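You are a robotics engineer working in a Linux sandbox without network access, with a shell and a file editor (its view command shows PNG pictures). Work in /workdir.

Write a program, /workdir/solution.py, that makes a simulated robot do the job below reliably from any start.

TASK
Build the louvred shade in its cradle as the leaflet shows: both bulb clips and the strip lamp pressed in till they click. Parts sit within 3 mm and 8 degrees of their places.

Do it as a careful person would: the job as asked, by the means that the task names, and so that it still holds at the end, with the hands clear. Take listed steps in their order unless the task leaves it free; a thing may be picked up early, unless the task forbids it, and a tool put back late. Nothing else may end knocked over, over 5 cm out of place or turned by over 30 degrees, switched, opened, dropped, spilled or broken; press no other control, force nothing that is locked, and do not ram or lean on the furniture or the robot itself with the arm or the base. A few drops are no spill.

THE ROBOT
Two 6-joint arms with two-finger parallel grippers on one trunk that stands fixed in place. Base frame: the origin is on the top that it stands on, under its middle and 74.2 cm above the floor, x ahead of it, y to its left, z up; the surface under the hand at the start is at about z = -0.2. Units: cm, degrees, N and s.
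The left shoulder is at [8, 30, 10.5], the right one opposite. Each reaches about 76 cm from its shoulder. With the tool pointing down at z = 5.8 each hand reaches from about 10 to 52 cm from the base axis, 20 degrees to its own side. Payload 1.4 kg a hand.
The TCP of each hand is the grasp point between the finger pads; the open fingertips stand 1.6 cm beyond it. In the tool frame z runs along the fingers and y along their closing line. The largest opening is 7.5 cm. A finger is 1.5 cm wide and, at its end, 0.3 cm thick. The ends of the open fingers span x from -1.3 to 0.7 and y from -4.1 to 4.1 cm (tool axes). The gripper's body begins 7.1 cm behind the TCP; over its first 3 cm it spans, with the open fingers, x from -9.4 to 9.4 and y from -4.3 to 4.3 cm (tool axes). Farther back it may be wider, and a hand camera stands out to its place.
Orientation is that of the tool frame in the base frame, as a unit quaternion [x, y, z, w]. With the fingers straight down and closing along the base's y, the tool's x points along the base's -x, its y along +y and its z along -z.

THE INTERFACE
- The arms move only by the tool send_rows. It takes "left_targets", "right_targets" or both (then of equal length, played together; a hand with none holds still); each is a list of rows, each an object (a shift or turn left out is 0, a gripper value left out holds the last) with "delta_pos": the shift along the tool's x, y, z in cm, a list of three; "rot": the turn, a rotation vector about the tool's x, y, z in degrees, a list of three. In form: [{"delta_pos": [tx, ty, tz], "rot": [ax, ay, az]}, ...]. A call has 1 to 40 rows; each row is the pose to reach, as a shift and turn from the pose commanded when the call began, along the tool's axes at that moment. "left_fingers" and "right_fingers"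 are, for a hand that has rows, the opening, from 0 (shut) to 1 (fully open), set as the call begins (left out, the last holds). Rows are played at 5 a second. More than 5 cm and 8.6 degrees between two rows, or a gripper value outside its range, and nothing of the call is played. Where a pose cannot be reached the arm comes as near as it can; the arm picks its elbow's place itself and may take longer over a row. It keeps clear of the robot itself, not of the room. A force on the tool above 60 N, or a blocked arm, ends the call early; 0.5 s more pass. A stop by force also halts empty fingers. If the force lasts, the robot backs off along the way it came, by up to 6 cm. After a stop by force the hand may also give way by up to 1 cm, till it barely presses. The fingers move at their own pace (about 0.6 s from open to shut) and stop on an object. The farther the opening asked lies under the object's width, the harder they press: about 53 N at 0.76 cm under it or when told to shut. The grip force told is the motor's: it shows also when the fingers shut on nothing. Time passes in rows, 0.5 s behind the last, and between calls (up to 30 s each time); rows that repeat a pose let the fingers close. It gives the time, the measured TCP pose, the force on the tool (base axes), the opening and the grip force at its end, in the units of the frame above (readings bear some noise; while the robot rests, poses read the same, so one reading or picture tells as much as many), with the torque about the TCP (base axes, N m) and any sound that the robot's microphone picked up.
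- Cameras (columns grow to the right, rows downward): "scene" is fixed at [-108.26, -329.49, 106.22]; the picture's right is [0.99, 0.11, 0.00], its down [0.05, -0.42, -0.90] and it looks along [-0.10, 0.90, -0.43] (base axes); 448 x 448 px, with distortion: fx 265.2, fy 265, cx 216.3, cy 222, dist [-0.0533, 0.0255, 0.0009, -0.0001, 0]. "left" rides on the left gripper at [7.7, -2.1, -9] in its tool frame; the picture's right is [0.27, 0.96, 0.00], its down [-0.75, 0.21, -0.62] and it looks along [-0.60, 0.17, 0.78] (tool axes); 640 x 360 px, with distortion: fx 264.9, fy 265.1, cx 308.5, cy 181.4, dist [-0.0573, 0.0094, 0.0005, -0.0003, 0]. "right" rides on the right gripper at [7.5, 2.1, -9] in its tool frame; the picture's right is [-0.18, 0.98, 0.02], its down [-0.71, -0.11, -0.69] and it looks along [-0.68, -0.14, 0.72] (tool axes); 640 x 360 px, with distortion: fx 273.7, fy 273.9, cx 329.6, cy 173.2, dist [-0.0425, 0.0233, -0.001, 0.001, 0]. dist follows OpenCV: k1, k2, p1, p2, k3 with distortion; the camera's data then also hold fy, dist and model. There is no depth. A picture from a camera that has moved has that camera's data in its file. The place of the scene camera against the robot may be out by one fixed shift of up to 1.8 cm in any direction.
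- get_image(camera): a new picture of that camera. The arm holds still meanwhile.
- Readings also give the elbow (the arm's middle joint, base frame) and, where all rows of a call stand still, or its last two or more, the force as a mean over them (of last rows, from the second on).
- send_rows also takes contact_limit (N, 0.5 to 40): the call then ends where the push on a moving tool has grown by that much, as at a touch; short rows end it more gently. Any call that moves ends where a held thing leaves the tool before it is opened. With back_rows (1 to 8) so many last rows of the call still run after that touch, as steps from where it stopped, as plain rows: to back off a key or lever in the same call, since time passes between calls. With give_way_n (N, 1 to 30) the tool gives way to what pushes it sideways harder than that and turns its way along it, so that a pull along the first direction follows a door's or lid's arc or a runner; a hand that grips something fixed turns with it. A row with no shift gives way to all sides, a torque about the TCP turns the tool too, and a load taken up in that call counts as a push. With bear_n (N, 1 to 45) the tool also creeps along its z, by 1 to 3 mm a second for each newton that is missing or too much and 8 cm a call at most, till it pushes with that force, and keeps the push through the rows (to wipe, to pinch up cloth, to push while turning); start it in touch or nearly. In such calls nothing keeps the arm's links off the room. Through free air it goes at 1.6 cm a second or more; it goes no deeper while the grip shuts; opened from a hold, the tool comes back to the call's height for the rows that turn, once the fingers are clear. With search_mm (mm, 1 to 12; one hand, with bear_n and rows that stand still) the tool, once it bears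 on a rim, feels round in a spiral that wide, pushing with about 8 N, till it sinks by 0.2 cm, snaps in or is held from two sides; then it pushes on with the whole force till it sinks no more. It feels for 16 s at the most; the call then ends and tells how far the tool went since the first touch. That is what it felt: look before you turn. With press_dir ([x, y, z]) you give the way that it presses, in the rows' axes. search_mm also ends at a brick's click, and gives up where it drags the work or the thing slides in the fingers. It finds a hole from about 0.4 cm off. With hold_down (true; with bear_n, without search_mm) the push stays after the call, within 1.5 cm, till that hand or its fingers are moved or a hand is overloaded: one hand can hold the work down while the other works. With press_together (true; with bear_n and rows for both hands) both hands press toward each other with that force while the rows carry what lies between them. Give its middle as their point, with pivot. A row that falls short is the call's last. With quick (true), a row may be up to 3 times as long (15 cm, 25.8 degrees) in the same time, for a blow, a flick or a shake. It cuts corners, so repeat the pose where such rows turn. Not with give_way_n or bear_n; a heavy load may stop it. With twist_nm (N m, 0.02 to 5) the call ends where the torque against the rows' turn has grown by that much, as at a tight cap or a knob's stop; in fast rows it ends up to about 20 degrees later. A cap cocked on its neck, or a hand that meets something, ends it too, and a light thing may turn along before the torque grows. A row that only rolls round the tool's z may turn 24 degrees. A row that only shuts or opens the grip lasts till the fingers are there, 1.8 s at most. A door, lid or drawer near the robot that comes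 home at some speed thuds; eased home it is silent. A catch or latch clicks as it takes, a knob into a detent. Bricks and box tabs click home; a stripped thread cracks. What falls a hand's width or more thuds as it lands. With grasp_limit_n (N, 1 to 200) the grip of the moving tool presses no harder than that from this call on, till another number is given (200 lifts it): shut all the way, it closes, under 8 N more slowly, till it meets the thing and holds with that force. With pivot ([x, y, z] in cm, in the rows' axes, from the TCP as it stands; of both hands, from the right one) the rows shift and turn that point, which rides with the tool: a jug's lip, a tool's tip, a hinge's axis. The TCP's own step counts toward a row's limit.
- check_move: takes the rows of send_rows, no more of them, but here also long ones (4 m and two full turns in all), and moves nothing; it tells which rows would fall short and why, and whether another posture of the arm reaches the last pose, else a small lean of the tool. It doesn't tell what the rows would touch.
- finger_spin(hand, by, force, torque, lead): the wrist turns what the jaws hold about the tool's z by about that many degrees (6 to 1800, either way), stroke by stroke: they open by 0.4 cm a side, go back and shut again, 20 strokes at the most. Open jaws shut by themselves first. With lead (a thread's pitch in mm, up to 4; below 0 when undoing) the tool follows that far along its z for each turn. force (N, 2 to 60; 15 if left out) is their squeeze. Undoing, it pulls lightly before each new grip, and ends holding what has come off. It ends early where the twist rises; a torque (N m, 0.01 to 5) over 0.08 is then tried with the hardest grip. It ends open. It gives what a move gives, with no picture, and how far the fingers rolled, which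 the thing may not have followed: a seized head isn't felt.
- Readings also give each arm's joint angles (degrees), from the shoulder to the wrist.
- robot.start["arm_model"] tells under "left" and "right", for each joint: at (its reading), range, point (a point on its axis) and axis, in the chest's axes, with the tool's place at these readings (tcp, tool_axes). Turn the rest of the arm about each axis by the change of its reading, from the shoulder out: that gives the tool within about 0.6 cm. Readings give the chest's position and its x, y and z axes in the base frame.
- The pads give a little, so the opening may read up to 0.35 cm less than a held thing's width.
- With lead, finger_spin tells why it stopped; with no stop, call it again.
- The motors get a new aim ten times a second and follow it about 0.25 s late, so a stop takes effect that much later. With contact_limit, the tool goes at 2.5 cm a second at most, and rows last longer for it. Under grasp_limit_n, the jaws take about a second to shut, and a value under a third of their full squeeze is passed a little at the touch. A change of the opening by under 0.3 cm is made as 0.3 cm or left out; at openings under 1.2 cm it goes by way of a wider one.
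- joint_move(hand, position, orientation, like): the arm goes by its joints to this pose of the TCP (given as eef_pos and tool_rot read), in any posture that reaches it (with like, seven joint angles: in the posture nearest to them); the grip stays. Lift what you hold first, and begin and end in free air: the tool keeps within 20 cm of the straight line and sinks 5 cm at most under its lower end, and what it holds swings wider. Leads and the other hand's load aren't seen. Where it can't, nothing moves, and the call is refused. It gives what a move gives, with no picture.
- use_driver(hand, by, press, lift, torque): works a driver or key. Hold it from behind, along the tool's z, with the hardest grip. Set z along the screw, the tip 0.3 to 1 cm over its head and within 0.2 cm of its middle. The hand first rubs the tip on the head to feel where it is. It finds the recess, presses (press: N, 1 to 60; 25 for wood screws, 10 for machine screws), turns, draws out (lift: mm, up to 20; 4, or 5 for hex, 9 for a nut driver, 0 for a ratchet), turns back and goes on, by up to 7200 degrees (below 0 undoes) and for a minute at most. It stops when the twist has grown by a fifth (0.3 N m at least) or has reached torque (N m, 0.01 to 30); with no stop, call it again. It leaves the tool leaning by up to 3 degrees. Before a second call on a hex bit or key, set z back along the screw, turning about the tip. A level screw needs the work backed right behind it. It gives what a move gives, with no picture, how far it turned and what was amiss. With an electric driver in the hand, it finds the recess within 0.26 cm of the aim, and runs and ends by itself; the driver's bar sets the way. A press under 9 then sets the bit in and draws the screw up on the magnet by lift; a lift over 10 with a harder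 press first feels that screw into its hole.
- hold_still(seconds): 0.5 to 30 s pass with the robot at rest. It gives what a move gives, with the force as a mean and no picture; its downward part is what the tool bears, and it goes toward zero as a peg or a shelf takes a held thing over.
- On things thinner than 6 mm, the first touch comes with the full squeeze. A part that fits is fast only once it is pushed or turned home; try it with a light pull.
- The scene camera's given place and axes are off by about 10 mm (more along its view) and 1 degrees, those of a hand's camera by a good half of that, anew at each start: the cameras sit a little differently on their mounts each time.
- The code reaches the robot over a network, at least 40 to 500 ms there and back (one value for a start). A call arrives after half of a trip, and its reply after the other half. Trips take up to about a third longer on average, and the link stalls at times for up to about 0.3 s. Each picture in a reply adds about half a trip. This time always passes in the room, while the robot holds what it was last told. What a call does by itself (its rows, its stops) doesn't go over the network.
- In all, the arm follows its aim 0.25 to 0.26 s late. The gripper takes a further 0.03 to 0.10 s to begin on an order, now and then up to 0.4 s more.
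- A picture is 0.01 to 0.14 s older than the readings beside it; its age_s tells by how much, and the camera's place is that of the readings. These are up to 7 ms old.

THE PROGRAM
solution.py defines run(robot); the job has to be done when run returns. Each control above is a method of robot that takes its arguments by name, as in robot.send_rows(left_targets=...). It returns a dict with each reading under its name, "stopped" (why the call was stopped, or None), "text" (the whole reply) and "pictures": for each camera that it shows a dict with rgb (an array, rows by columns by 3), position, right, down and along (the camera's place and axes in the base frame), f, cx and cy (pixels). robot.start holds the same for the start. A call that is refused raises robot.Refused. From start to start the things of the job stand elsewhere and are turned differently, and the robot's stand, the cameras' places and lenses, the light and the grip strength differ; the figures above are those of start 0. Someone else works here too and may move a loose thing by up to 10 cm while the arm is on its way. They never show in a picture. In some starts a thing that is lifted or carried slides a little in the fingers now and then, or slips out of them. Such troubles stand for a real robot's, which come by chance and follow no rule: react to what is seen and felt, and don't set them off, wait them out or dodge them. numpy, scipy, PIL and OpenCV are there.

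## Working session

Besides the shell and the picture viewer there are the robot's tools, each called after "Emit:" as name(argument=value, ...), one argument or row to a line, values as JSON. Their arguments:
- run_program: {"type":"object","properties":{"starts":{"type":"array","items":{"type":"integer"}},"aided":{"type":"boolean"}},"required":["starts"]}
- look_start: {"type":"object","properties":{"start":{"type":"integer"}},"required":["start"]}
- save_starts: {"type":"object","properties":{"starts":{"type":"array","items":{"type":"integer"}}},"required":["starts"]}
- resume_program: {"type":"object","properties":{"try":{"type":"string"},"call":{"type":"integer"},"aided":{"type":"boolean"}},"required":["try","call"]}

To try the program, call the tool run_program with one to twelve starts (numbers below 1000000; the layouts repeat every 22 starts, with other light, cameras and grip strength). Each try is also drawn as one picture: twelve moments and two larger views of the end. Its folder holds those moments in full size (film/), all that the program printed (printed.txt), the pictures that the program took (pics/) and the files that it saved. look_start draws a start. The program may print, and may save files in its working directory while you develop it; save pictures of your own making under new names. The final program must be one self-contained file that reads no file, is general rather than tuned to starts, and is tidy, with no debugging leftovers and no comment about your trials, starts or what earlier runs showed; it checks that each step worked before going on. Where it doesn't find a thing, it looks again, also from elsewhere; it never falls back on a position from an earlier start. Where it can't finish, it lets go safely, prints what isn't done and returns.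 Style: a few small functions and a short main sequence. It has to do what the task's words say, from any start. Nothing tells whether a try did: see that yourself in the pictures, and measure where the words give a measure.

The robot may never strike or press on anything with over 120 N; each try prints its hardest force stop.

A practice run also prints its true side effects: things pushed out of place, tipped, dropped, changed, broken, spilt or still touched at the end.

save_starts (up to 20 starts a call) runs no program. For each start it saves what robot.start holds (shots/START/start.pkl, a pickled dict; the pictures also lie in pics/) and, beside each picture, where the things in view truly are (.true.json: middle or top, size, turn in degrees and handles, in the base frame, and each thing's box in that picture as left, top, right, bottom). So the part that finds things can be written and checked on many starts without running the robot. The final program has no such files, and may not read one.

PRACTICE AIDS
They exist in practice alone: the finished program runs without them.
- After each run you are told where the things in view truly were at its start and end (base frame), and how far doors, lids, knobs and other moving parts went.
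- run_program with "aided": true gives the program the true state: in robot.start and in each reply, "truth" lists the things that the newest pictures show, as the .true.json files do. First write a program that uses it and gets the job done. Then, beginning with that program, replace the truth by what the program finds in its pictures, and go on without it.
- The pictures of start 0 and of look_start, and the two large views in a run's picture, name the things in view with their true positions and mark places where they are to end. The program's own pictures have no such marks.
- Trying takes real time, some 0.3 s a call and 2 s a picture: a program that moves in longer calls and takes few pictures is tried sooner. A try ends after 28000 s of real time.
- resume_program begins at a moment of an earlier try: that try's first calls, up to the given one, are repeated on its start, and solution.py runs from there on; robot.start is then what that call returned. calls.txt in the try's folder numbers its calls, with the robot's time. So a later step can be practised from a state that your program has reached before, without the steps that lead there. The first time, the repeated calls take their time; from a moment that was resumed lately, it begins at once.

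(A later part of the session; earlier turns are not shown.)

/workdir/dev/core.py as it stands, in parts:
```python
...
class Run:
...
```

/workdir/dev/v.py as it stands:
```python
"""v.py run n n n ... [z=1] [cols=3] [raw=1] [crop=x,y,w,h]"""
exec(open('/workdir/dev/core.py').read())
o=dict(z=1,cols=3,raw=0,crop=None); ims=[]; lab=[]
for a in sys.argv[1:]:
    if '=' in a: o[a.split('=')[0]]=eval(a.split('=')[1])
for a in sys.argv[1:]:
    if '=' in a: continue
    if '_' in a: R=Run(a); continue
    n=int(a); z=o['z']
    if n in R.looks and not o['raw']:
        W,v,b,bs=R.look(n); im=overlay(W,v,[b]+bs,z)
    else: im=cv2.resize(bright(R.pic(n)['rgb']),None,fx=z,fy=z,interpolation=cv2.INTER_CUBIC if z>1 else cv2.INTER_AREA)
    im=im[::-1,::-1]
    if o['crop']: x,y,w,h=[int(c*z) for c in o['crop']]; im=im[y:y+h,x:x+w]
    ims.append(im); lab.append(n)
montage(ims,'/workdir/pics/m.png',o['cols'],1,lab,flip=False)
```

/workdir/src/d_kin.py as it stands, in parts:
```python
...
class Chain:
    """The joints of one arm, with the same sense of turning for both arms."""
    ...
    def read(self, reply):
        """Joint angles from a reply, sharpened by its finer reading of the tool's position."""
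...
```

Emit:
run_program(
  starts=[113,129,130],
  aided=true,
)

```text
start 113: the program ran to its end; ended at 1012 s after 408 calls; force stops 0; side effects: tr louvre3 is still touched; picture: runs/032_start113/film.png
truly, at the start (base frame, cm): slotted trough middle [25.4, 30.0, 2.7], turned 93.0 degrees; reflector strip middle [21.1, -5.8, 0.6], turned -98.0 degrees; brass louvre middle [33.3, -29.9, 1.7], turned 2.0 degrees; brass louvre middle [36.3, -29.7, 1.7], turned 2.0 degrees; brass louvre middle [39.1, -29.6, 1.7], turned 2.0 degrees; brass louvre middle [42.2, -29.5, 1.7], turned 2.0 degrees; brass louvre middle [45.0, -29.4, 1.7], turned 2.0 degrees; walnut end cheek middle [27.2, -30.1, 3.6], turned 2.0 degrees; walnut end cheek middle [48.1, -29.3, 3.6], turned 2.0 degrees; bulb clip middle [36.2, -39.5, 0.8], turned 60.0 degrees; strip lamp middle [44.6, -2.4, 2.1], turned -88.0 degrees; dimmer packet middle [23.6, -42.1, 1.3], turned -20.0 degrees; leaflet middle [59.1, -1.8, 13.1], turned -87.0 degrees; white spares box inner wall middle [36.5, -62.1, 0.0], turned to 0.0 degrees (shut 90.0, open 0.0); white spares box wall top middle [36.2, -64.7, 0.0], turned to 0.0 degrees (shut 90.0, open 0.0); white spares box front wall middle [35.8, -67.4, 0.0], turned to -0.0 degrees (shut 90.0, open 0.0)
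truly, at the end (base frame, cm): slotted trough middle [33.2, -5.7, 3.9], turned 92.0 degrees; reflector strip middle [21.1, -5.8, 0.6], turned -98.0 degrees; brass louvre middle [30.3, -30.0, 1.7], turned 2.0 degrees; brass louvre middle [33.3, -29.9, 1.7], turned 2.0 degrees; brass louvre middle [10.7, 11.4, 0.0], turned 108.0 degrees; brass louvre middle [24.2, 38.2, 10.2], turned -131.0 degrees; brass louvre middle [42.2, -29.5, 1.7], turned 2.0 degrees; brass louvre middle [45.0, -29.4, 1.7], turned 2.0 degrees; walnut end cheek middle [32.7, 7.3, 4.8], turned -88.0 degrees; walnut end cheek middle [33.7, -18.8, 4.8], turned -88.0 degrees; bulb clip middle [36.2, -39.5, 0.8], turned 60.0 degrees; bulb clip middle [24.0, -21.5, 0.8], turned -48.0 degrees; strip lamp middle [44.6, -2.4, 2.1], turned -88.0 degrees; dimmer packet middle [23.6, -42.1, 1.3], turned -20.0 degrees; white spares box inner wall middle [36.5, -62.1, 0.0], turned to 0.0 degrees (shut 90.0, open 0.0); white spares box wall top middle [36.2, -64.7, 0.0], turned to 0.0 degrees (shut 90.0, open 0.0)
truly, parts that move: white spares box inner wall turns from 90 (shut) to 0 (open) degrees: 0 at the start, 0 to 0 on the way, 0 at the end; white spares box wall top turns from 90 (shut) to 0 (open) degrees: 0 at the start, 0 to 0 on the way, 0 at the end; white spares box front wall turns from 90 (shut) to 0 (open) degrees: -0 at the start, -0 to -0 on the way, -0 at the end; white spares box right side turns from 90 (shut) to 0 (open) degrees: 0 at the start, 0 to 0 on the way, 0 at the end; white spares box right front ear turns from 90 (shut) to 0 (open) degrees: -0 at the start, -0 to -0 on the way, -0 at the end; white spares box left front ear turns from 90 (shut) to 0 (open) degrees: -0 at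 the start, -0 to -0 on the way, -0 at the end; white spares box right back ear turns from 90 (shut) to 0 (open) degrees: 0 at the start, 0 to 0 on the way, 0 at the end
cheek: dropped on purpose
cheek: dropped on purpose
louvre: dropped on purpose
louvre: the fingers missed it
louvre: the fingers missed it
louvre: the fingers missed it
louvre: the fingers missed it
louvre: it has slipped out
Stopped, because 'enough'.
Not fitted: reflector, clip, clip, lamp, louvre, louvre, louvre, louvre, louvre, louvre

start 129: the program ran to its end; ended at 3621 s after 1334 calls; force stops 0; side effects: tr cheek0 was dropped, not set down; picture: runs/032_start129/film.png
truly, at the start (base frame, cm): slotted trough middle [29.9, 22.5, 2.0], turned 2.0 degrees; brass louvre middle [35.8, -28.4, 1.1], turned 3.0 degrees; brass louvre middle [38.9, -28.2, 1.1], turned 3.0 degrees; brass louvre middle [42.0, -28.1, 1.1], turned 3.0 degrees; brass louvre middle [44.8, -28.0, 1.1], turned 3.0 degrees; brass louvre middle [48.0, -27.8, 1.1], turned 3.0 degrees; brass louvre middle [50.9, -27.7, 1.1], turned 3.0 degrees; walnut end cheek middle [32.8, -28.5, 2.9], turned 3.0 degrees; walnut end cheek middle [54.0, -27.6, 2.9], turned 3.0 degrees; bulb clip middle [49.5, -17.8, 0.1], turned 158.0 degrees; strip lamp middle [50.3, -0.7, 1.5], turned -87.0 degrees; dimmer packet middle [34.8, -42.6, 0.6], turned 25.0 degrees; white spares box inner wall middle [34.5, -55.4, -0.6], turned to 0.0 degrees (shut 90.0, open 0.0); white spares box wall top middle [34.4, -58.0, -0.6], turned to 0.0 degrees (shut 90.0, open 0.0); white spares box front wall middle [34.3, -60.7, -0.6], turned to -0.0 degrees (shut 90.0, open 0.0); white spares box left front ear middle [47.3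, -60.9, -0.6], turned to -0.0 degrees (shut 90.0, open 0.0)
truly, at the end (base frame, cm): slotted trough middle [38.8, -4.2, 3.2], turned -88.0 degrees; reflector strip middle [25.4, 3.0, -0.1], turned 80.0 degrees; brass louvre middle [38.8, -2.5, 5.8], turned 92.0 degrees; brass louvre middle [46.5, -21.5, -0.7], turned -91.0 degrees; brass louvre middle [38.6, 0.7, 5.8], turned -88.0 degrees; brass louvre middle [38.9, -5.8, 5.8], turned -87.0 degrees; brass louvre middle [39.1, -12.3, 5.8], turned 92.0 degrees; brass louvre middle [51.1, -27.7, 1.1], turned 3.0 degrees; walnut end cheek middle [39.2, -11.4, 2.1], turned 114.0 degrees; walnut end cheek middle [58.1, -25.9, 0.5], turned -175.0 degrees; bulb clip middle [28.4, -16.1, 0.1], turned 135.0 degrees; bulb clip middle [49.5, -17.8, 0.1], turned 158.0 degrees; strip lamp middle [50.3, -0.7, 1.5], turned -87.0 degrees; dimmer packet middle [34.8, -42.6, 0.6], turned 25.0 degrees; white spares box inner wall middle [34.5, -55.4, -0.6], turned to 0.0 degrees (shut 90.0, open 0.0); white spares box wall top middle [34.4, -58.0, -0.6], turned to 0.0 degrees (shut 90.0, open 0.0)
truly, parts that move: white spares box inner wall turns from 90 (shut) to 0 (open) degrees: 0 at the start, 0 to 0 on the way, 0 at the end; white spares box wall top turns from 90 (shut) to 0 (open) degrees: 0 at the start, 0 to 0 on the way, 0 at the end; white spares box front wall turns from 90 (shut) to 0 (open) degrees: -0 at the start, -0 to -0 on the way, -0 at the end; white spares box left front ear turns from 90 (shut) to 0 (open) degrees: -0 at the start, -0 to -0 on the way, -0 at the end; white spares box right front ear turns from 90 (shut) to 0 (open) degrees: -0 at the start, -0 to -0 on the way, -0 at the end; white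 spares box left side turns from 90 (shut) to 0 (open) degrees: 0 at the start, 0 to 0 on the way, 0 at the end; white spares box back wall turns from 90 (shut) to 0 (open) degrees: -0 at the start, -0 to -0 on the way, -0 at the end; white spares box left back ear turns from 90 (shut) to 0 (open) degrees: 0 at the start, 0 to 0 on the way, 0 at the end
cheek: dropped on purpose
cheek: there is no way to move it
cheek: the cheek is not to be seen
cheek: the fingers missed it
cheek: the cheek is not to be seen
cheek: dropped on purpose
cheek: the cheek is not to be seen
cheek: the cheek is not to be seen
cheek: the cheek is not to be seen
cheek: the cheek is not to be seen
louvre: dropped on purpose
louvre: there is no way to move it
louvre: the fingers missed it
louvre: there is no way to move it
louvre: there is no way to move it
louvre: dropped on purpose
louvre: dropped on purpose
louvre: stopped in row 9 (right hand): the held thing left the tool; the commanded pose is now the measured one
louvre: dropped on purpose
louvre: the louvre is not to be seen
louvre: the louvre is not to be seen
louvre: there is no way to move it
louvre: there is no way to move it
louvre: there is no way to move it
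louvre: there is no way to move it
louvre: there is no way to move it
louvre: there is no way to move it
louvre: dropped on purpose
louvre: stopped in row 9 (left hand): the held thing left the tool; the commanded pose is now the measured one
Not fitted: reflector, clip, clip, lamp, cheek, cheek, louvre, louvre

start 130: the program ran to its end; ended at 2380 s after 979 calls; force stops 0; side effects: none; picture: runs/032_start130/film.png
truly, at the start (base frame, cm): slotted trough middle [26.7, 56.7, 2.0], turned 20.0 degrees; reflector strip middle [18.3, 34.5, 0.0], turned -97.0 degrees; brass louvre middle [39.1, 11.2, 1.1], turned 7.0 degrees; brass louvre middle [42.0, 11.5, 1.1], turned 7.0 degrees; brass louvre middle [44.8, 11.9, 1.1], turned 7.0 degrees; walnut end cheek middle [27.5, 11.0, 2.9], turned 3.0 degrees; walnut end cheek middle [47.8, 12.2, 2.9], turned 7.0 degrees; strip lamp middle [42.7, 38.8, 1.5], turned -83.0 degrees; white spares box front wall middle [34.0, -24.8, -0.5], turned to -0.0 degrees (shut 90.0, open 0.0); white spares box middle [33.8, -33.8, -0.5], turned 178.0 degrees; white spares box left front ear middle [47.0, -24.9, -0.5], turned to -0.0 degrees (shut 90.0, open 0.0); white spares box left side middle [46.8, -34.2, -0.5], turned to 0.0 degrees (shut 90.0, open 0.0); white spares box wall top middle [34.1, -22.1, -0.5], turned to 0.0 degrees (shut 90.0, open 0.0); white spares box inner wall middle [34.2, -19.4, -0.5], turned to 0.0 degrees (shut 90.0, open 0.0); white spares box back wall middle [33.5, -42.8, -0.5], turned to -0.0 degrees (shut 90.0, open 0.0); leaflet middle [55.7, 41.4, 12.6], turned -82.0 degrees
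truly, at the end (base frame, cm): slotted trough middle [31.5, 34.6, 3.2], turned -83.0 degrees; reflector strip middle [18.3, 34.5, 0.0], turned -97.0 degrees; brass louvre middle [32.4, 26.9, 5.6], turned -83.0 degrees; brass louvre middle [32.0, 29.9, 5.6], turned 97.0 degrees; brass louvre middle [31.7, 33.0, 5.6], turned -83.0 degrees; brass louvre middle [31.3, 36.1, 5.6], turned -83.0 degrees; brass louvre middle [47.9, 19.3, -0.6], turned -136.0 degrees; brass louvre middle [30.9, 39.1, 5.6], turned 97.0 degrees; walnut end cheek middle [32.9, 22.1, 4.0], turned -83.0 degrees; walnut end cheek middle [30.0, 47.1, 4.0], turned 97.0 degrees; bulb clip middle [24.7, 0.8, 0.2], turned -127.0 degrees; bulb clip middle [23.4, 3.7, 0.2], turned -123.0 degrees; strip lamp middle [42.7, 38.8, 1.5], turned -83.0 degrees; white spares box right side middle [20.7, -33.4, -0.5], turned to 0.0 degrees (shut 90.0, open 0.0); white spares box middle [33.8, -33.8, -0.5], turned 178.0 degrees; white spares box back wall middle [33.5, -42.8, -0.5], turned to -0.0 degrees (shut 90.0, open 0.0)
truly, parts that move: white spares box front wall turns from 90 (shut) to 0 (open) degrees: -0 at the start, -0 to -0 on the way, -0 at the end; white spares box left front ear turns from 90 (shut) to 0 (open) degrees: -0 at the start, -0 to -0 on the way, -0 at the end; white spares box left side turns from 90 (shut) to 0 (open) degrees: 0 at the start, 0 to 0 on the way, 0 at the end; white spares box wall top turns from 90 (shut) to 0 (open) degrees: 0 at the start, 0 to 0 on the way, 0 at the end; white spares box inner wall turns from 90 (shut) to 0 (open) degrees: 0 at the start, 0 to 0 on the way, 0 at the end; white spares box back wall turns from 90 (shut) to 0 (open) degrees: -0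 at the start, -0 to -0 on the way, -0 at the end; white spares box left back ear turns from 90 (shut) to 0 (open) degrees: 0 at the start, 0 to 0 on the way, 0 at the end; white spares box right side turns from 90 (shut) to 0 (open) degrees: 0 at the start, 0 to 0 on the way, 0 at the end
cheek: dropped on purpose
cheek: dropped on purpose
louvre: dropped on purpose
louvre: there is no way to move it
louvre: there is no way to move it
louvre: the louvre is not to be seen
louvre: there is no way to move it
louvre: dropped on purpose
louvre: the louvre is not to be seen
louvre: dropped on purpose
louvre: there is no way to move it
louvre: dropped on purpose
louvre: dropped on purpose
louvre: the fingers missed it
louvre: the fingers missed it
louvre: it is not where it was
louvre: dropped on purpose
Not fitted: reflector, clip, clip, lamp, louvre
```

```bash
cd /workdir && grep -n "=== 7" runs/032_start113/log.txt; dev/l 032_start113 190 900 "lined|peck|load|down|scan" 75
```

```text
123:246 === 7 louvre cpu 165
190 grip [0 -.18 .06 .3 .1 .1] 6.49 6.51
192   view cheek [.44 .67 .63]
192 in hand [-.04 0 -.03 .4 .4 -.7]
192 plan 2 right 38.75 111.39 7.50 [10.93 14.43 .39 69.3 -69.3 69.3] cpu 159
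194   view cheek [.70 .66 .63]
194 in hand =
200   view cheek [.63 .59 .55]
200 plan 1 right 27.74 72.74 7.50 [20.84 -2.01 16.68 -46.7 -27.0 -112.7] cpu 160
202   view cheek [.61 .57 .53]
202 seen [-.01 0 0 0 0 0]
204   view cheek [.62 .58 .54]
207 grip [0 -.05 -.21 .1 .2 .1] 6.49 6.50
209   view cheek [.49 .59 .55]
209 in hand [.03 0 .02 -.1 .1 .1]
209 plan 1 right 20.75 62.35 7.50 [20.84 -2.01 16.68 -46.7 -27.0 -112.7] cpu 160
209 route 6 0
211   view cheek [.60 .60 .57]
211 in hand =
211 over [77.27 -21.24 121.19 36.4 11.7 -76.7] [-37.23 -3.08 102.43 49.3 38.5 -26.8] 44.88 -1.62 1.35
213   view cheek [.30 .49 .46]
213 seen [-.27 .07 .24 .5 .4 -.5]
215   view cheek [.22 .50 .46]
217 grip [-.37 0 .04 -.3 -.8 .1] .72 .77
225   view cheek [.31 .40 .36] .19 [.44 .46 .50] [.51 .63 .36]
225 in hand [-.04 0 -.02 -.1 -.1 .2] [-.15 -.14 6.41 .5 .2 -.3] T(-.03 -.25 6.33 y0 t0)
229   view cheek [.47 .43 .41] [.53 .22 .43] [.40 .65 .38]
229 in hand = [-.04 -.03 1.79 -.3 -.1 -.1] T(-.01 -.05 1.72 y0 t1)
236 check cheek 2 [.52 .32] [-.04 .06 .12] T(-.01 .03 .03 y0 t0)
246 check cheek 4 [.69 .48] [-.03 .01 .02] T(-.01 .01 0 y0 t0)
246 === 7 louvre cpu 165
246 plan 0 right 12.78 12.78 2.20 [32.54 -14.06 5.03 .1 -.1 91.7] cpu 165
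248   view louvre [.52 .48 .45]
248 seen [0 -.02 -.02 .3 .3 -.1]
250   view louvre [.50 .45 .41]
252 grip [0 -.04 .03 .2 0 .1] .11 .20
254   view louvre [.33 .41 .39] .30
254 in hand [-.04 -.02 -.02 0 .6 -.1]
256 DROP louvre 0 .05 [35.46 -30.18 7.56]
256   lies [([30.3, -30.0, 1.7], 2.0, 2), ([33.3, -29.9, 1.7], 2.0, 3), ([37.5, -29.8, 1.6], -178.0, 90), ([39.3, -29.6, 1.7], 2.0, 8), ([42.2, -29.5, 1.7], 2.0, 3), ([45
256 TROUBLE dropped on purpose
274 find louvre .22 .38 [41.33 -38.81 1.06]
274 find louvre .80 .38 [36.49 -30.02 1.65]
274 plan 2 right 50.68 94.13 4.84 [9.78 7.47 .10 -110.4 -29.6 -110.4] cpu 213
276   view louvre [.56 .53 .48]
276 seen [-.01 .01 .02 -.1 0 0]
278   view louvre [.59 .56 .52]
281 grip [.03 -.16 -.26 .6 .1 .3] 2.98 2.84
283   view louvre [.16 .34 .35] .21
283 in hand [-.09 .04 .28 .3 -3.0 -.6]
283 plan 2 right 21.99 67.92 4.84 [10.93 12.60 .10 69.3 -69.3 69.3] cpu 214
283 route 12 0
286   view louvre [.28 .37 .34] .31
286 in hand [-.02 .03 -.03 -.1 2.1 0]
292   view louvre [.26 .21 .15] .16
292 plan 1 left 22.76 45.97 4.84 [22.00 1.01 17.99 35.2 -35.2 84.9] cpu 215
296   view louvre [.40 .36 .32] .33
296 seen [.05 -.01 0 0 0 -.1]
298   view louvre [.36 .32 .30] .32
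301 grip [-.17 -.73 -.64 1.9 0 -.3] 0 2.84
301 TROUBLE the fingers missed it
320 find louvre .82 .38 [10.92 8.67 .22]
320 plan 1 left 59.28 76.78 4.84 [27.49 .88 17.99 23.5 40.7 -56.8] cpu 221
323   view louvre [.81 .77 .73]
323 seen [-.02 -.01 0 0 0 .1]
325   view louvre [.82 .78 .74]
328 grip [.88 -.05 -.87 .9 2.4 -.3] 1.10 2.84
328 TROUBLE the fingers missed it
361 find louvre .77 .27 [9.91 7.64 .04]
361 plan 1 left 83.42 100.95 4.84 [27.49 .88 17.99 23.5 40.7 -56.8] cpu 230
364   view louvre [.82 .78 .74]
364 seen [-.03 0 -.01 0 0 .1]
366   view louvre [.81 .77 .73]
369 grip [.59 .38 -.92 .2 1.8 -.2] 1.21 2.84
369 TROUBLE the fingers missed it
386 find louvre .27 .38 [10.41 8.34 .96]
```

```bash
cd /workdir && python dev/v.py 032_start113 283 292 298 325 cols=2 z=0.9; python - <<'E'
exec(open('/workdir/dev/core.py').read())
R=Run('032_start113')
for n in [*range(286,293),*range(297,304),*range(324,331)]:
    nm,kw,r=R.L[n]
    if nm=='get_image': continue
    s='left' if any(k.startswith('left') for k in kw) else 'right'
    print(n,s[0],r[s+'_eef_pos'],r[s+'_finger_gap'],r[s+'_wrist_force'],[(t['centre'],t['yaw'],t['tilt']) for t in r.get('truth') or [] if 'louvre' in t['name'] and t['centre'][0]<20], np.round(Chain(s).read(r)) if n in(300,327) else '')
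E
```

```text
287 r [8.14, 12.17, 3.41] 0.0 [0.8, 0.8, 2.7] [([11.3, 10.3, 0.0], 94.0, 90), ([11.3, 9.2, 0.2], -80.0, 90)] 
288 r [8.17, 12.16, 2.51] 0.0 [1.5, 0.3, 3.2] [([11.3, 10.3, 0.0], 68.0, 90), ([11.3, 9.2, 0.2], 102.0, 90)] 
289 r [8.36, 12.15, 2.61] 0.0 [0.1, 1.3, 0.8] [([11.3, 10.3, 0.0], 16.0, 90), ([11.3, 9.2, 0.2], 101.0, 90)] 
290 r [8.32, 12.16, 2.61] 1.1 [-0.2, 1.2, -1.0] [([11.3, 10.3, 0.0], 97.0, 90), ([11.3, 8.6, 0.2], -82.0, 90)] 
291 r [8.58, 12.22, 6.76] 1.1 [-0.6, -0.6, -3.2] [([11.3, 10.3, 0.0], 93.0, 90), ([11.3, 8.6, 0.1], -86.0, 84)] 
297 l [13.99, 10.84, 3.46] 4.79 [0.4, 0.6, 1.9] [([11.3, 10.3, 0.0], 93.0, 90), ([11.3, 8.6, 0.1], -86.0, 84)] 
299 l [13.78, 10.96, 2.04] 4.76 [2.5, 1.0, 13.0] [([11.3, 10.3, 0.0], 101.0, 90), ([11.3, 8.6, 0.2], -86.0, 89)] 
300 l [13.95, 11.06, 2.01] 4.78 [0.5, -0.9, 13.2] [([11.3, 10.3, 0.0], 101.0, 90), ([11.3, 8.6, 0.2], -86.0, 89)] [-58.  -4. 133.  51.  -1. -53.]
301 l [14.22, 10.1, 1.98] 0.0 [-0.3, -0.6, 10.3] [([11.5, 10.9, 0.0], 102.0, 90), ([11.7, 9.2, 0.2], 80.0, 90)] 
302 l [14.19, 10.05, 2.09] 0.0 [1.7, -0.7, 1.6] [([11.5, 10.9, 0.0], 101.0, 90), ([11.7, 9.2, 0.2], 61.0, 90)] 
303 l [14.2, 10.04, 2.12] 1.1 [-0.5, 0.8, 0.0] [([11.5, 10.9, 0.0], -86.0, 90), ([11.6, 9.0, 0.1], -85.0, 85)] 
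324 l [14.58, 8.45, 3.48] 4.88 [1.1, 0.4, 1.6] [([11.5, 10.9, 0.0], 93.0, 90), ([11.6, 8.9, 0.1], -85.0, 85)] 
326 l [14.28, 8.63, 1.8] 4.9 [2.9, 1.1, 9.0] [([11.5, 10.9, 0.0], -154.0, 90), ([11.6, 8.9, 0.1], -85.0, 85)] 
327 l [14.31, 8.65, 1.8] 4.9 [0.4, 0.1, 9.5] [([11.5, 10.9, 0.0], -155.0, 90), ([11.6, 8.9, 0.1], -85.0, 85)] [-55.   6. 125.  54.   7. -52.]
328 l [13.71, 8.45, 2.32] 1.1 [2.0, 0.8, 13.1] [([11.4, 10.0, 0.0], 94.0, 90), ([10.7, 8.1, 0.5], -88.0, 64)] 
329 l [13.68, 7.15, 3.93] 0.1 [0.4, -0.3, 8.5] [([11.4, 10.0, 0.0], 94.0, 90), ([10.7, 7.1, 1.3], -91.0, 10)] 
330 l [13.81, 7.89, 3.2] 2.2 [-0.1, -0.6, 1.5] [([11.4, 10.0, 0.0], 91.0, 90), ([10.7, 7.8, 0.1], -86.0, 86)] 
```

View /workdir/pics/m.png

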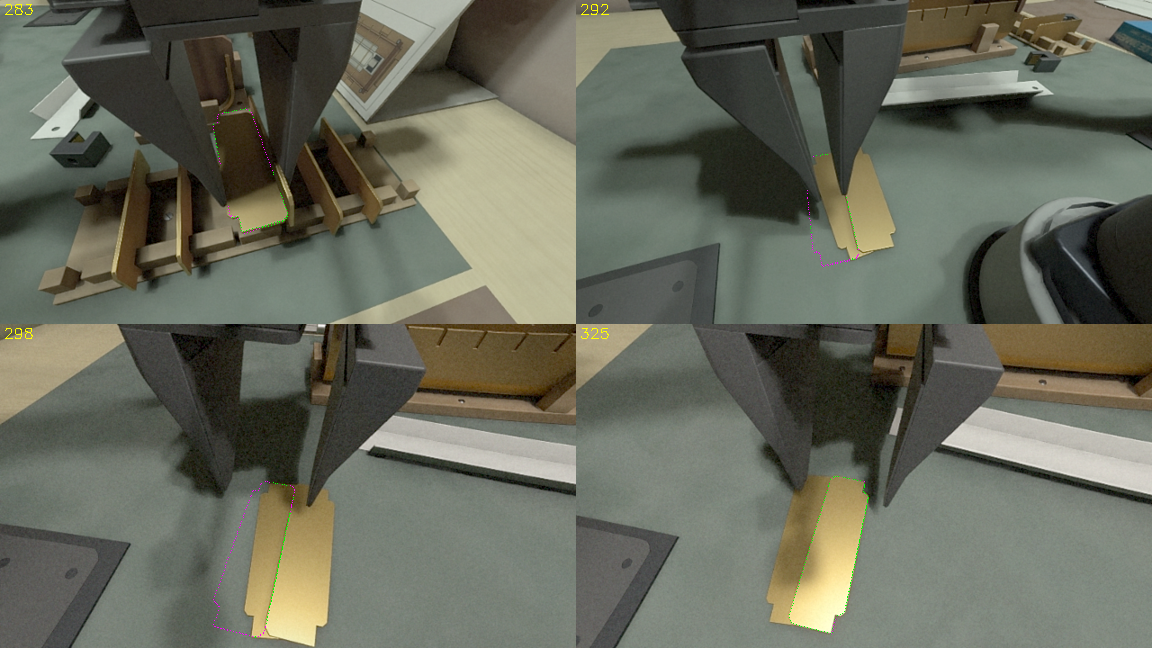

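```bash
cd /workdir && dev/l 032_start129 90 1400 "lined|peck|load|down|scan|view|seen \[|in hand|route|over|check" 100 | cut -c1-130 | sed 's/ cpu.*//'
```

```text
95 === 5 cheek
95 plan 0 right 33.94 33.94 2.79 [37.43 9.44 1.53 .2 .1 93.3]
103 grip [.04 -.07 .02 -.2 -.2 0] .70 .79
107 DROP cheek 0 .40 [39.26 -15.34 17.14]
107   lies [([39.4, -12.7, 2.1], 125.0, 95)]
107 TROUBLE dropped on purpose
129 find cheek .14 .38 [44.89 -28.83 2.52]
129 find cheek .25 .38 [53.34 -5.15 6.11]
139 find cheek .18 .38 [35.07 9.39 4.50]
157 find cheek .28 .27 [58.56 23.66 3.24]
157 TROUBLE there is no way to move it
174 find cheek .23 .38 [57.79 23.00 2.09]
174 find cheek .18 .38 [43.86 39.03 3.74]
182 find cheek .24 .38 [58.45 23.79 3.12]
199 find cheek .24 .27 [56.55 22.65 2.10]
199 TROUBLE the cheek is not to be seen
230 find cheek .28 .27 [44.72 -36.46 3.31]
230 plan 0 right 27.04 27.04 2.79 [37.45 9.50 1.53 .2 .1 93.4]
236 grip [-.20 .07 .02 -.5 -.4 .1] 0 .79
236 TROUBLE the fingers missed it
254 find cheek .20 .38 [34.64 -37.41 3.14]
254 find cheek .17 .38 [38.68 -28.43 3.06]
264 find cheek .21 .38 [43.84 -36.85 2.95]
284 find cheek .19 .27 [41.38 42.82 .21]
284 TROUBLE the cheek is not to be seen
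284 GIVEN UP
284 === 6 cheek
284 plan 0 right 45.47 45.47 2.79 [39.01 -16.85 1.49 .2 .1 93.4]
291 grip [.08 .11 .53 .1 0 .3] .73 .79
295 DROP cheek 0 .06 [53.85 -26.91 9.84]
295   lies [([58.1, -25.9, .5], -175.0, 106)]
295 TROUBLE dropped on purpose
313 find cheek .23 .38 [48.44 -36.69 3.04]
313 find cheek .26 .38 [48.36 -36.69 2.98]
325 find cheek .22 .38 [47.76 -36.65 2.84]
349 find cheek .17 .27 [25.75 -37.30 3.29]
349 TROUBLE the cheek is not to be seen
365 find cheek .21 .38 [38.39 -17.07 4.79]
365 find cheek .27 .38 [39.88 -13.36 8.64]
375 find cheek .18 .38 [34.60 -6.96 3.28]
395 find cheek .12 .27 [38.86 -16.94 4.94]
395 TROUBLE the cheek is not to be seen
427 find cheek .12 .27 [37.99 -17.27 4.64]
427 TROUBLE the cheek is not to be seen
441 find cheek .26 .38 [57.86 -25.18 .55]
441 find cheek .12 .38 [41.35 -25.32 5.01]
457 find cheek .26 .38 [57.81 -25.20 .57]
477 find cheek .14 .27 [16.05 -40.08 2.97]
477 TROUBLE the cheek is not to be seen
477 GIVEN UP
477 === 7 louvre
477 plan 0 right 24.37 24.37 2.20 [37.77 4.36 5.05 .2 .1 93.4]
483 grip [-.06 -.03 0 -.1 0 -.2] .11 .20
487 DROP louvre 0 .32 [42.55 -18.86 13.67]
487   lies [([35.8, -28.4, 1.1], 3.0, 3), ([45.2, -20.6, 1.1], -26.0, 90), ([42.0, -28.1, 1.1], 3.0, 3), ([44.8, -28.0, 1.1], 3.0,
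487 TROUBLE dropped on purpose
505 find louvre .71 .38 [46.16 -20.94 .05]
505 TROUBLE there is no way to move it
519 find louvre .72 .38 [46.19 -20.95 .08]
519 plan 1 right 111.22 158.88 4.08 [21.49 -.88 17.99 -23.5 40.7 56.8]
526 grip [.88 .18 -.44 -.2 1.9 .8] 0 2.88
526 TROUBLE the fingers missed it
560 find louvre .61 .27 [46.22 -20.80 .02]
560 TROUBLE there is no way to move it
574 find louvre .72 .38 [46.23 -20.79 .13]
574 TROUBLE there is no way to move it
574 GIVEN UP
574 === 8 louvre
574 plan 0 right 20.98 20.98 2.20 [38.03 1.15 5.05 .2 .1 93.5]
580 grip [.11 .01 -.14 -.2 .4 -.3] .11 .20
584 DROP louvre 0 .20 [43.11 -23.52 12.00]
584   lies [([35.8, -28.4, 1.1], 3.0, 3), ([46.5, -21.5, -.7], -91.0, 90), ([40.4, -26.1, .9], 161.0, 90), ([44.9, -26.5, 1.1], 3.
584 TROUBLE dropped on purpose
602 find louvre .23 .38 [49.71 -36.03 1.37]
602 find louvre .62 .38 [40.17 -25.50 1.71]
602 plan 1 right 20.88 59.73 4.88 [22.00 -1.01 17.99 -35.2 -35.2 -84.9]
608 grip [.06 .18 -.05 -.3 .1 0] 2.83 2.88
610 plan 1 right 16.20 79.58 4.88 [28.00 -1.01 17.99 -35.2 -35.2 -84.9]
618 grip [-.09 -.02 .03 -.2 -.3 0] .11 .20
690 === 9 louvre
690 plan 0 right 19.10 19.10 2.20 [38.22 -2.18 5.03 .2 .1 93.2]
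698 grip [.01 .11 -.01 -.2 0 -.1] .11 .20
702 DROP louvre 0 .21 [37.95 -24.94 11.14]
702   lies [([42.2, -27.4, .9], -70.0, 90), ([46.5, -21.5, -.7], -91.0, 90), ([45.0, -26.5, 1.1], 3.0, 8), ([47.9, -27.9, 1.1], 2.
702 TROUBLE dropped on purpose
720 find louvre .15 .38 [47.80 -28.14 1.47]
720 find louvre .56 .38 [41.98 -26.83 1.59]
720 plan 1 right 37.93 82.81 4.08 [22.00 -1.01 17.99 -35.2 -35.2 -84.9]
727 grip [-.05 -.59 -.22 1.3 -.1 .1] 2.80 2.88
729 plan 1 right 13.72 57.01 4.08 [22.00 -1.01 17.99 -35.2 -35.2 -84.9]
730   TEXT stopped in row 9 (right hand): the held thing left the tool; the commanded pose is now the measured one
730 TROUBLE stopped in row 9 (right hand): the held thing left the tool; the commanded pose is now the measured one
750 find louvre .28 .38 [32.85 -7.80 .56]
750 find louvre .59 .38 [38.97 -13.84 3.47]
750 plan 1 right 45.60 90.48 3.58 [22.00 -1.01 17.99 -35.2 35.2 84.9]
756 grip [.15 -.18 -.16 .2 .5 -.1] 2.80 2.88
758 plan 1 right 13.80 56.60 3.58 [22.00 -1.01 17.99 -35.2 35.2 84.9]
766 grip [-.16 -.03 .03 .1 -.6 -.1] .11 .20
792 === 10 louvre
792 plan 0 right 18.47 18.47 2.20 [38.41 -5.40 5.05 0 .1 93.4]
```

```bash
cd /workdir; dev/l 032_start129 793 1400 "lined|peck|load|down|scan|view|seen \[|in hand|route|over|check|===|plan 0|dropped on" 60 | cut -c1-110 | sed 's/ cpu.*//' | grep -v "find louvre \.[12]"; echo; dev/l 032_start130 90 1400 "lined|peck|load|down|scan|view|seen \[|in hand|route|over|check|===|plan 0|dropped on|lies" 90 | cut -c1-70 | sed 's/ cpu.*//' | grep -v "find [a-z]* \.[12]"; python dev/v.py 032_start129 119 125 303 309 433 522 cols=3 z=0.7
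```

```text
800 grip [.01 -.09 0 .2 .2 -.1] .11 .20
802 DROP louvre 0 .70 [44.90 -25.73 5.49]
802   lies [([46.5, -21.5, -.7], -91.0, 90), ([45.0, -26.6, 1.1], 3.0, 8), ([47.9, -27.9, 1.1], 2.0, 5), ([50.
852 TROUBLE the louvre is not to be seen
868 find louvre .32 .38 [44.92 -25.93 1.71]
898 TROUBLE the louvre is not to be seen
928 find louvre .33 .27 [44.75 -26.06 1.73]
934 grip [-.03 .03 -.05 .1 -.3 .3] .11 .20
970 TROUBLE there is no way to move it
987 find louvre .33 .38 [50.66 -27.11 1.64]
997 find louvre .34 .38 [50.64 -27.10 1.65]
1019 find louvre .35 .27 [50.70 -26.94 1.55]
1019 TROUBLE there is no way to move it
1033 find louvre .30 .38 [50.64 -26.96 1.56]
1045 find louvre .33 .38 [50.66 -26.93 1.43]
1067 find louvre .33 .27 [50.65 -26.92 1.43]
1067 TROUBLE there is no way to move it
1097 find louvre .32 .27 [50.54 -26.88 1.53]
1097 TROUBLE there is no way to move it
1114 find louvre .31 .38 [50.65 -26.95 1.39]
1114 find louvre .31 .38 [50.69 -26.95 1.41]
1124 find louvre .30 .38 [50.70 -26.95 1.40]
1144 find louvre .30 .27 [50.70 -26.94 1.40]
1144 TROUBLE there is no way to move it
1144 GIVEN UP
1144 TROUBLE there is no way to move it
1192 find louvre .32 .27 [47.63 -27.13 1.60]
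1198 grip [-.03 .31 -.18 -.9 0 -.1] .11 .20
1202 DROP louvre 0 .09 [48.22 -27.50 10.19]
1202   lies [([46.5, -21.5, -.7], -91.0, 90), ([49.1, -30.3, .9], 93.0, 89), ([51.1, -27.7, 1.1], 3.0, 8)]
1222 find louvre .63 .38 [48.92 -29.56 1.56]
1222 plan 2 right 88.99 160.39 3.58 [19.44 -17.02 .10 0 -90.0 0]
1228 grip [-.04 .22 -.13 -.5 .1 -.3] 2.80 2.88
1230 plan 2 right 13.41 84.81 3.58 [19.44 -17.02 .10 0 -90.0 0]
1238 plan 1 left 63.64 78.31 4.88 [28.00 1.01 17.99 35.2 -35.2 84.9]
1247 grip [-.14 .26 -.46 -.3 -.2 -.1] 2.80 2.88
1248   TEXT stopped in row 9 (left hand): the held thing left the tool; the commanded pose is now the measured
1248 TROUBLE stopped in row 9 (left hand): the held thing left the tool; the commanded pose is now the measure
1283 find louvre .75 .27 [18.35 -17.24 .13]
1283 plan 1 left 73.07 87.74 4.88 [28.00 1.01 17.99 35.2 -35.2 84.9]
1291 grip [-.06 .09 -.47 -.3 .1 -.2] 2.80 2.88
1293 plan 1 left 15.13 29.80 4.88 [28.00 1.01 17.99 35.2 -35.2 84.9]
1301 grip [-.12 -.01 .14 0 -.2 .5] .11 .20
1334 END

109 grip [.09 .07 -.02 0 .2 -.2] .68 .75
113 DROP cheek 0 .31 [46.29 25.84 11.84]
133 find cheek .71 .38 [42.81 22.32 .27]
133 plan 2 left 51.15 133.52 7.50 [20.65 14.72 .37 -127.3 0 127.3]
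140 grip [.27 .01 -.24 .1 .8 -.1] 6.24 6.29
142 plan 2 left 13.10 95.49 7.50 [20.65 14.72 .37 -127.3 0 127.3]
150 plan 1 right 48.49 82.43 7.50 [28.00 -2.32 16.68 -35.2 35.2 84.9] 
159 grip [-.02 .03 -.41 0 .1 0] 6.24 6.29
161 plan 1 right 14.85 48.80 7.50 [28.00 -2.32 16.68 -35.2 35.2 84.9] 
169 grip [-.18 -.01 .07 .1 -.3 .3] .68 .75
200 grip [0 -.01 .04 .2 .3 0] .68 .75
202 DROP cheek 0 .78 [26.37 10.94 8.77]
221 find cheek .30 .38 [31.21 1.72 3.21]
236 find cheek .41 .38 [24.13 32.41 3.12]
243 grip [.01 .11 .04 -.4 .1 .2] .68 .75
282 grip [.01 .07 .10 -.1 0 .1] .10 .19
286 DROP louvre 0 .22 [42.27 17.72 11.47]
339 TROUBLE there is no way to move it
389 TROUBLE there is no way to move it
421 TROUBLE the louvre is not to be seen
472 TROUBLE there is no way to move it
472 GIVEN UP
479 grip [.04 .07 .04 -.2 .1 -.1] .10 .19
481 DROP louvre 0 .78 [43.93 12.03 5.10]
532 TROUBLE the louvre is not to be seen
550 find louvre .47 .38 [44.02 11.49 1.64]
557 grip [.08 -.39 -.07 .7 .2 -.2] .10 .19
589 grip [.09 .05 -.01 -.2 0 0] .10 .19
593   TEXT heard: thud
593 DROP louvre 0 .37 [38.36 21.18 15.98]
611 find louvre .76 .38 [43.13 19.32 .12]
611 TROUBLE there is no way to move it
627 find louvre .75 .38 [43.21 19.29 .13]
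627 plan 1 right 125.45 135.92 3.45 [28.00 -1.01 17.99 -35.2 -35.2 -84
635 grip [-.20 .12 -.31 -.1 -.2 -.1] 2.67 2.75
637 plan 1 right 16.46 26.92 3.45 [28.00 -1.01 17.99 -35.2 -35.2 -84.9
645 grip [-.03 .01 -.02 0 -.3 -.5] .10 .19
672 grip [.11 -.08 -.04 .2 .1 -.1] .10 .19
676 DROP louvre 0 .36 [35.81 18.68 15.44]
695 find louvre .52 .38 [36.93 11.13 .89]
695 plan 1 right 38.77 71.49 3.95 [28.00 -1.01 17.99 -35.2 35.2 84.9] 
702 grip [.10 .09 -.40 -.2 .3 0] 2.67 2.75
704 plan 1 right 14.77 41.28 3.95 [28.00 -1.01 17.99 -35.2 35.2 84.9] 
712   TEXT stopped in row 1 (right hand): the held thing left the tool
712 grip [-.01 .25 .32 -.7 -.1 0] .10 .19
740 grip [.11 .11 .05 -.7 .3 .2] .10 .19
744 DROP louvre 0 .28 [33.52 14.39 14.22]
763 find louvre .65 .38 [31.23 15.37 1.14]
763 plan 1 right 78.31 112.13 4.75 [21.49 -.88 17.99 -46.7 -27.0 -112.
770 grip [.37 .29 -.39 -.8 1.1 -4.0] 3.09 2.75
770 TROUBLE the fingers missed it
792 find louvre .62 .38 [30.81 15.28 1.22]
792 plan 1 right 94.09 128.42 4.75 [21.49 -.88 17.99 -46.7 -27.0 -112.
798 grip [.18 .22 -.14 -1.1 .6 -4.2] 2.92 2.75
798 TROUBLE the fingers missed it
834 find louvre .57 .27 [30.36 15.34 1.16]
834 plan 1 right 107.48 142.30 4.75 [21.49 -.88 17.99 -46.7 -27.0 -112
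841 grip [.34 .08 -.21 0 .7 .4] 2.87 2.75
843 plan 1 right 28.78 64.76 4.75 [21.49 -.88 17.99 -46.7 -27.0 -112.7
851 grip [-.03 -.03 .01 -.1 -.2 .3] .10 .19
877 TROUBLE it is not where it was
893 find louvre .74 .38 [32.34 2.00 .04]
893 plan 1 right 27.42 59.70 4.75 [22.00 -1.01 17.99 -35.2 -35.2 -84.9
900 grip [.39 .13 -.31 -.2 .8 -.2] 2.67 2.75
902 DROP louvre 0 .84 [31.31 -.56 4.83]
922 find louvre .76 .38 [32.77 1.88 .17]
922 plan 1 right 40.27 66.52 4.75 [22.00 -1.01 17.99 -35.2 -35.2 -84.9
929 grip [.41 .23 -.24 -.2 1.0 .1] 2.67 2.75
931 plan 1 right 14.73 49.80 4.75 [22.00 -1.01 17.99 -35.2 -35.2 -84.9
939 grip [-.14 -.03 .06 0 -.3 .1] .10 .19Traceback (most recent call last):
  File "/workdir/dev/v.py", line 12, in <module>
    else: im=cv2.resize(bright(R.pic(n)['rgb']),None,fx=z,fy=z,interpolation=cv2.INTER_CUBIC if z>1 else cv2.INTER_AREA)
                               ~~~~~^^^
  File "<string>", line 19, in pic
IndexError: list index out of range
```

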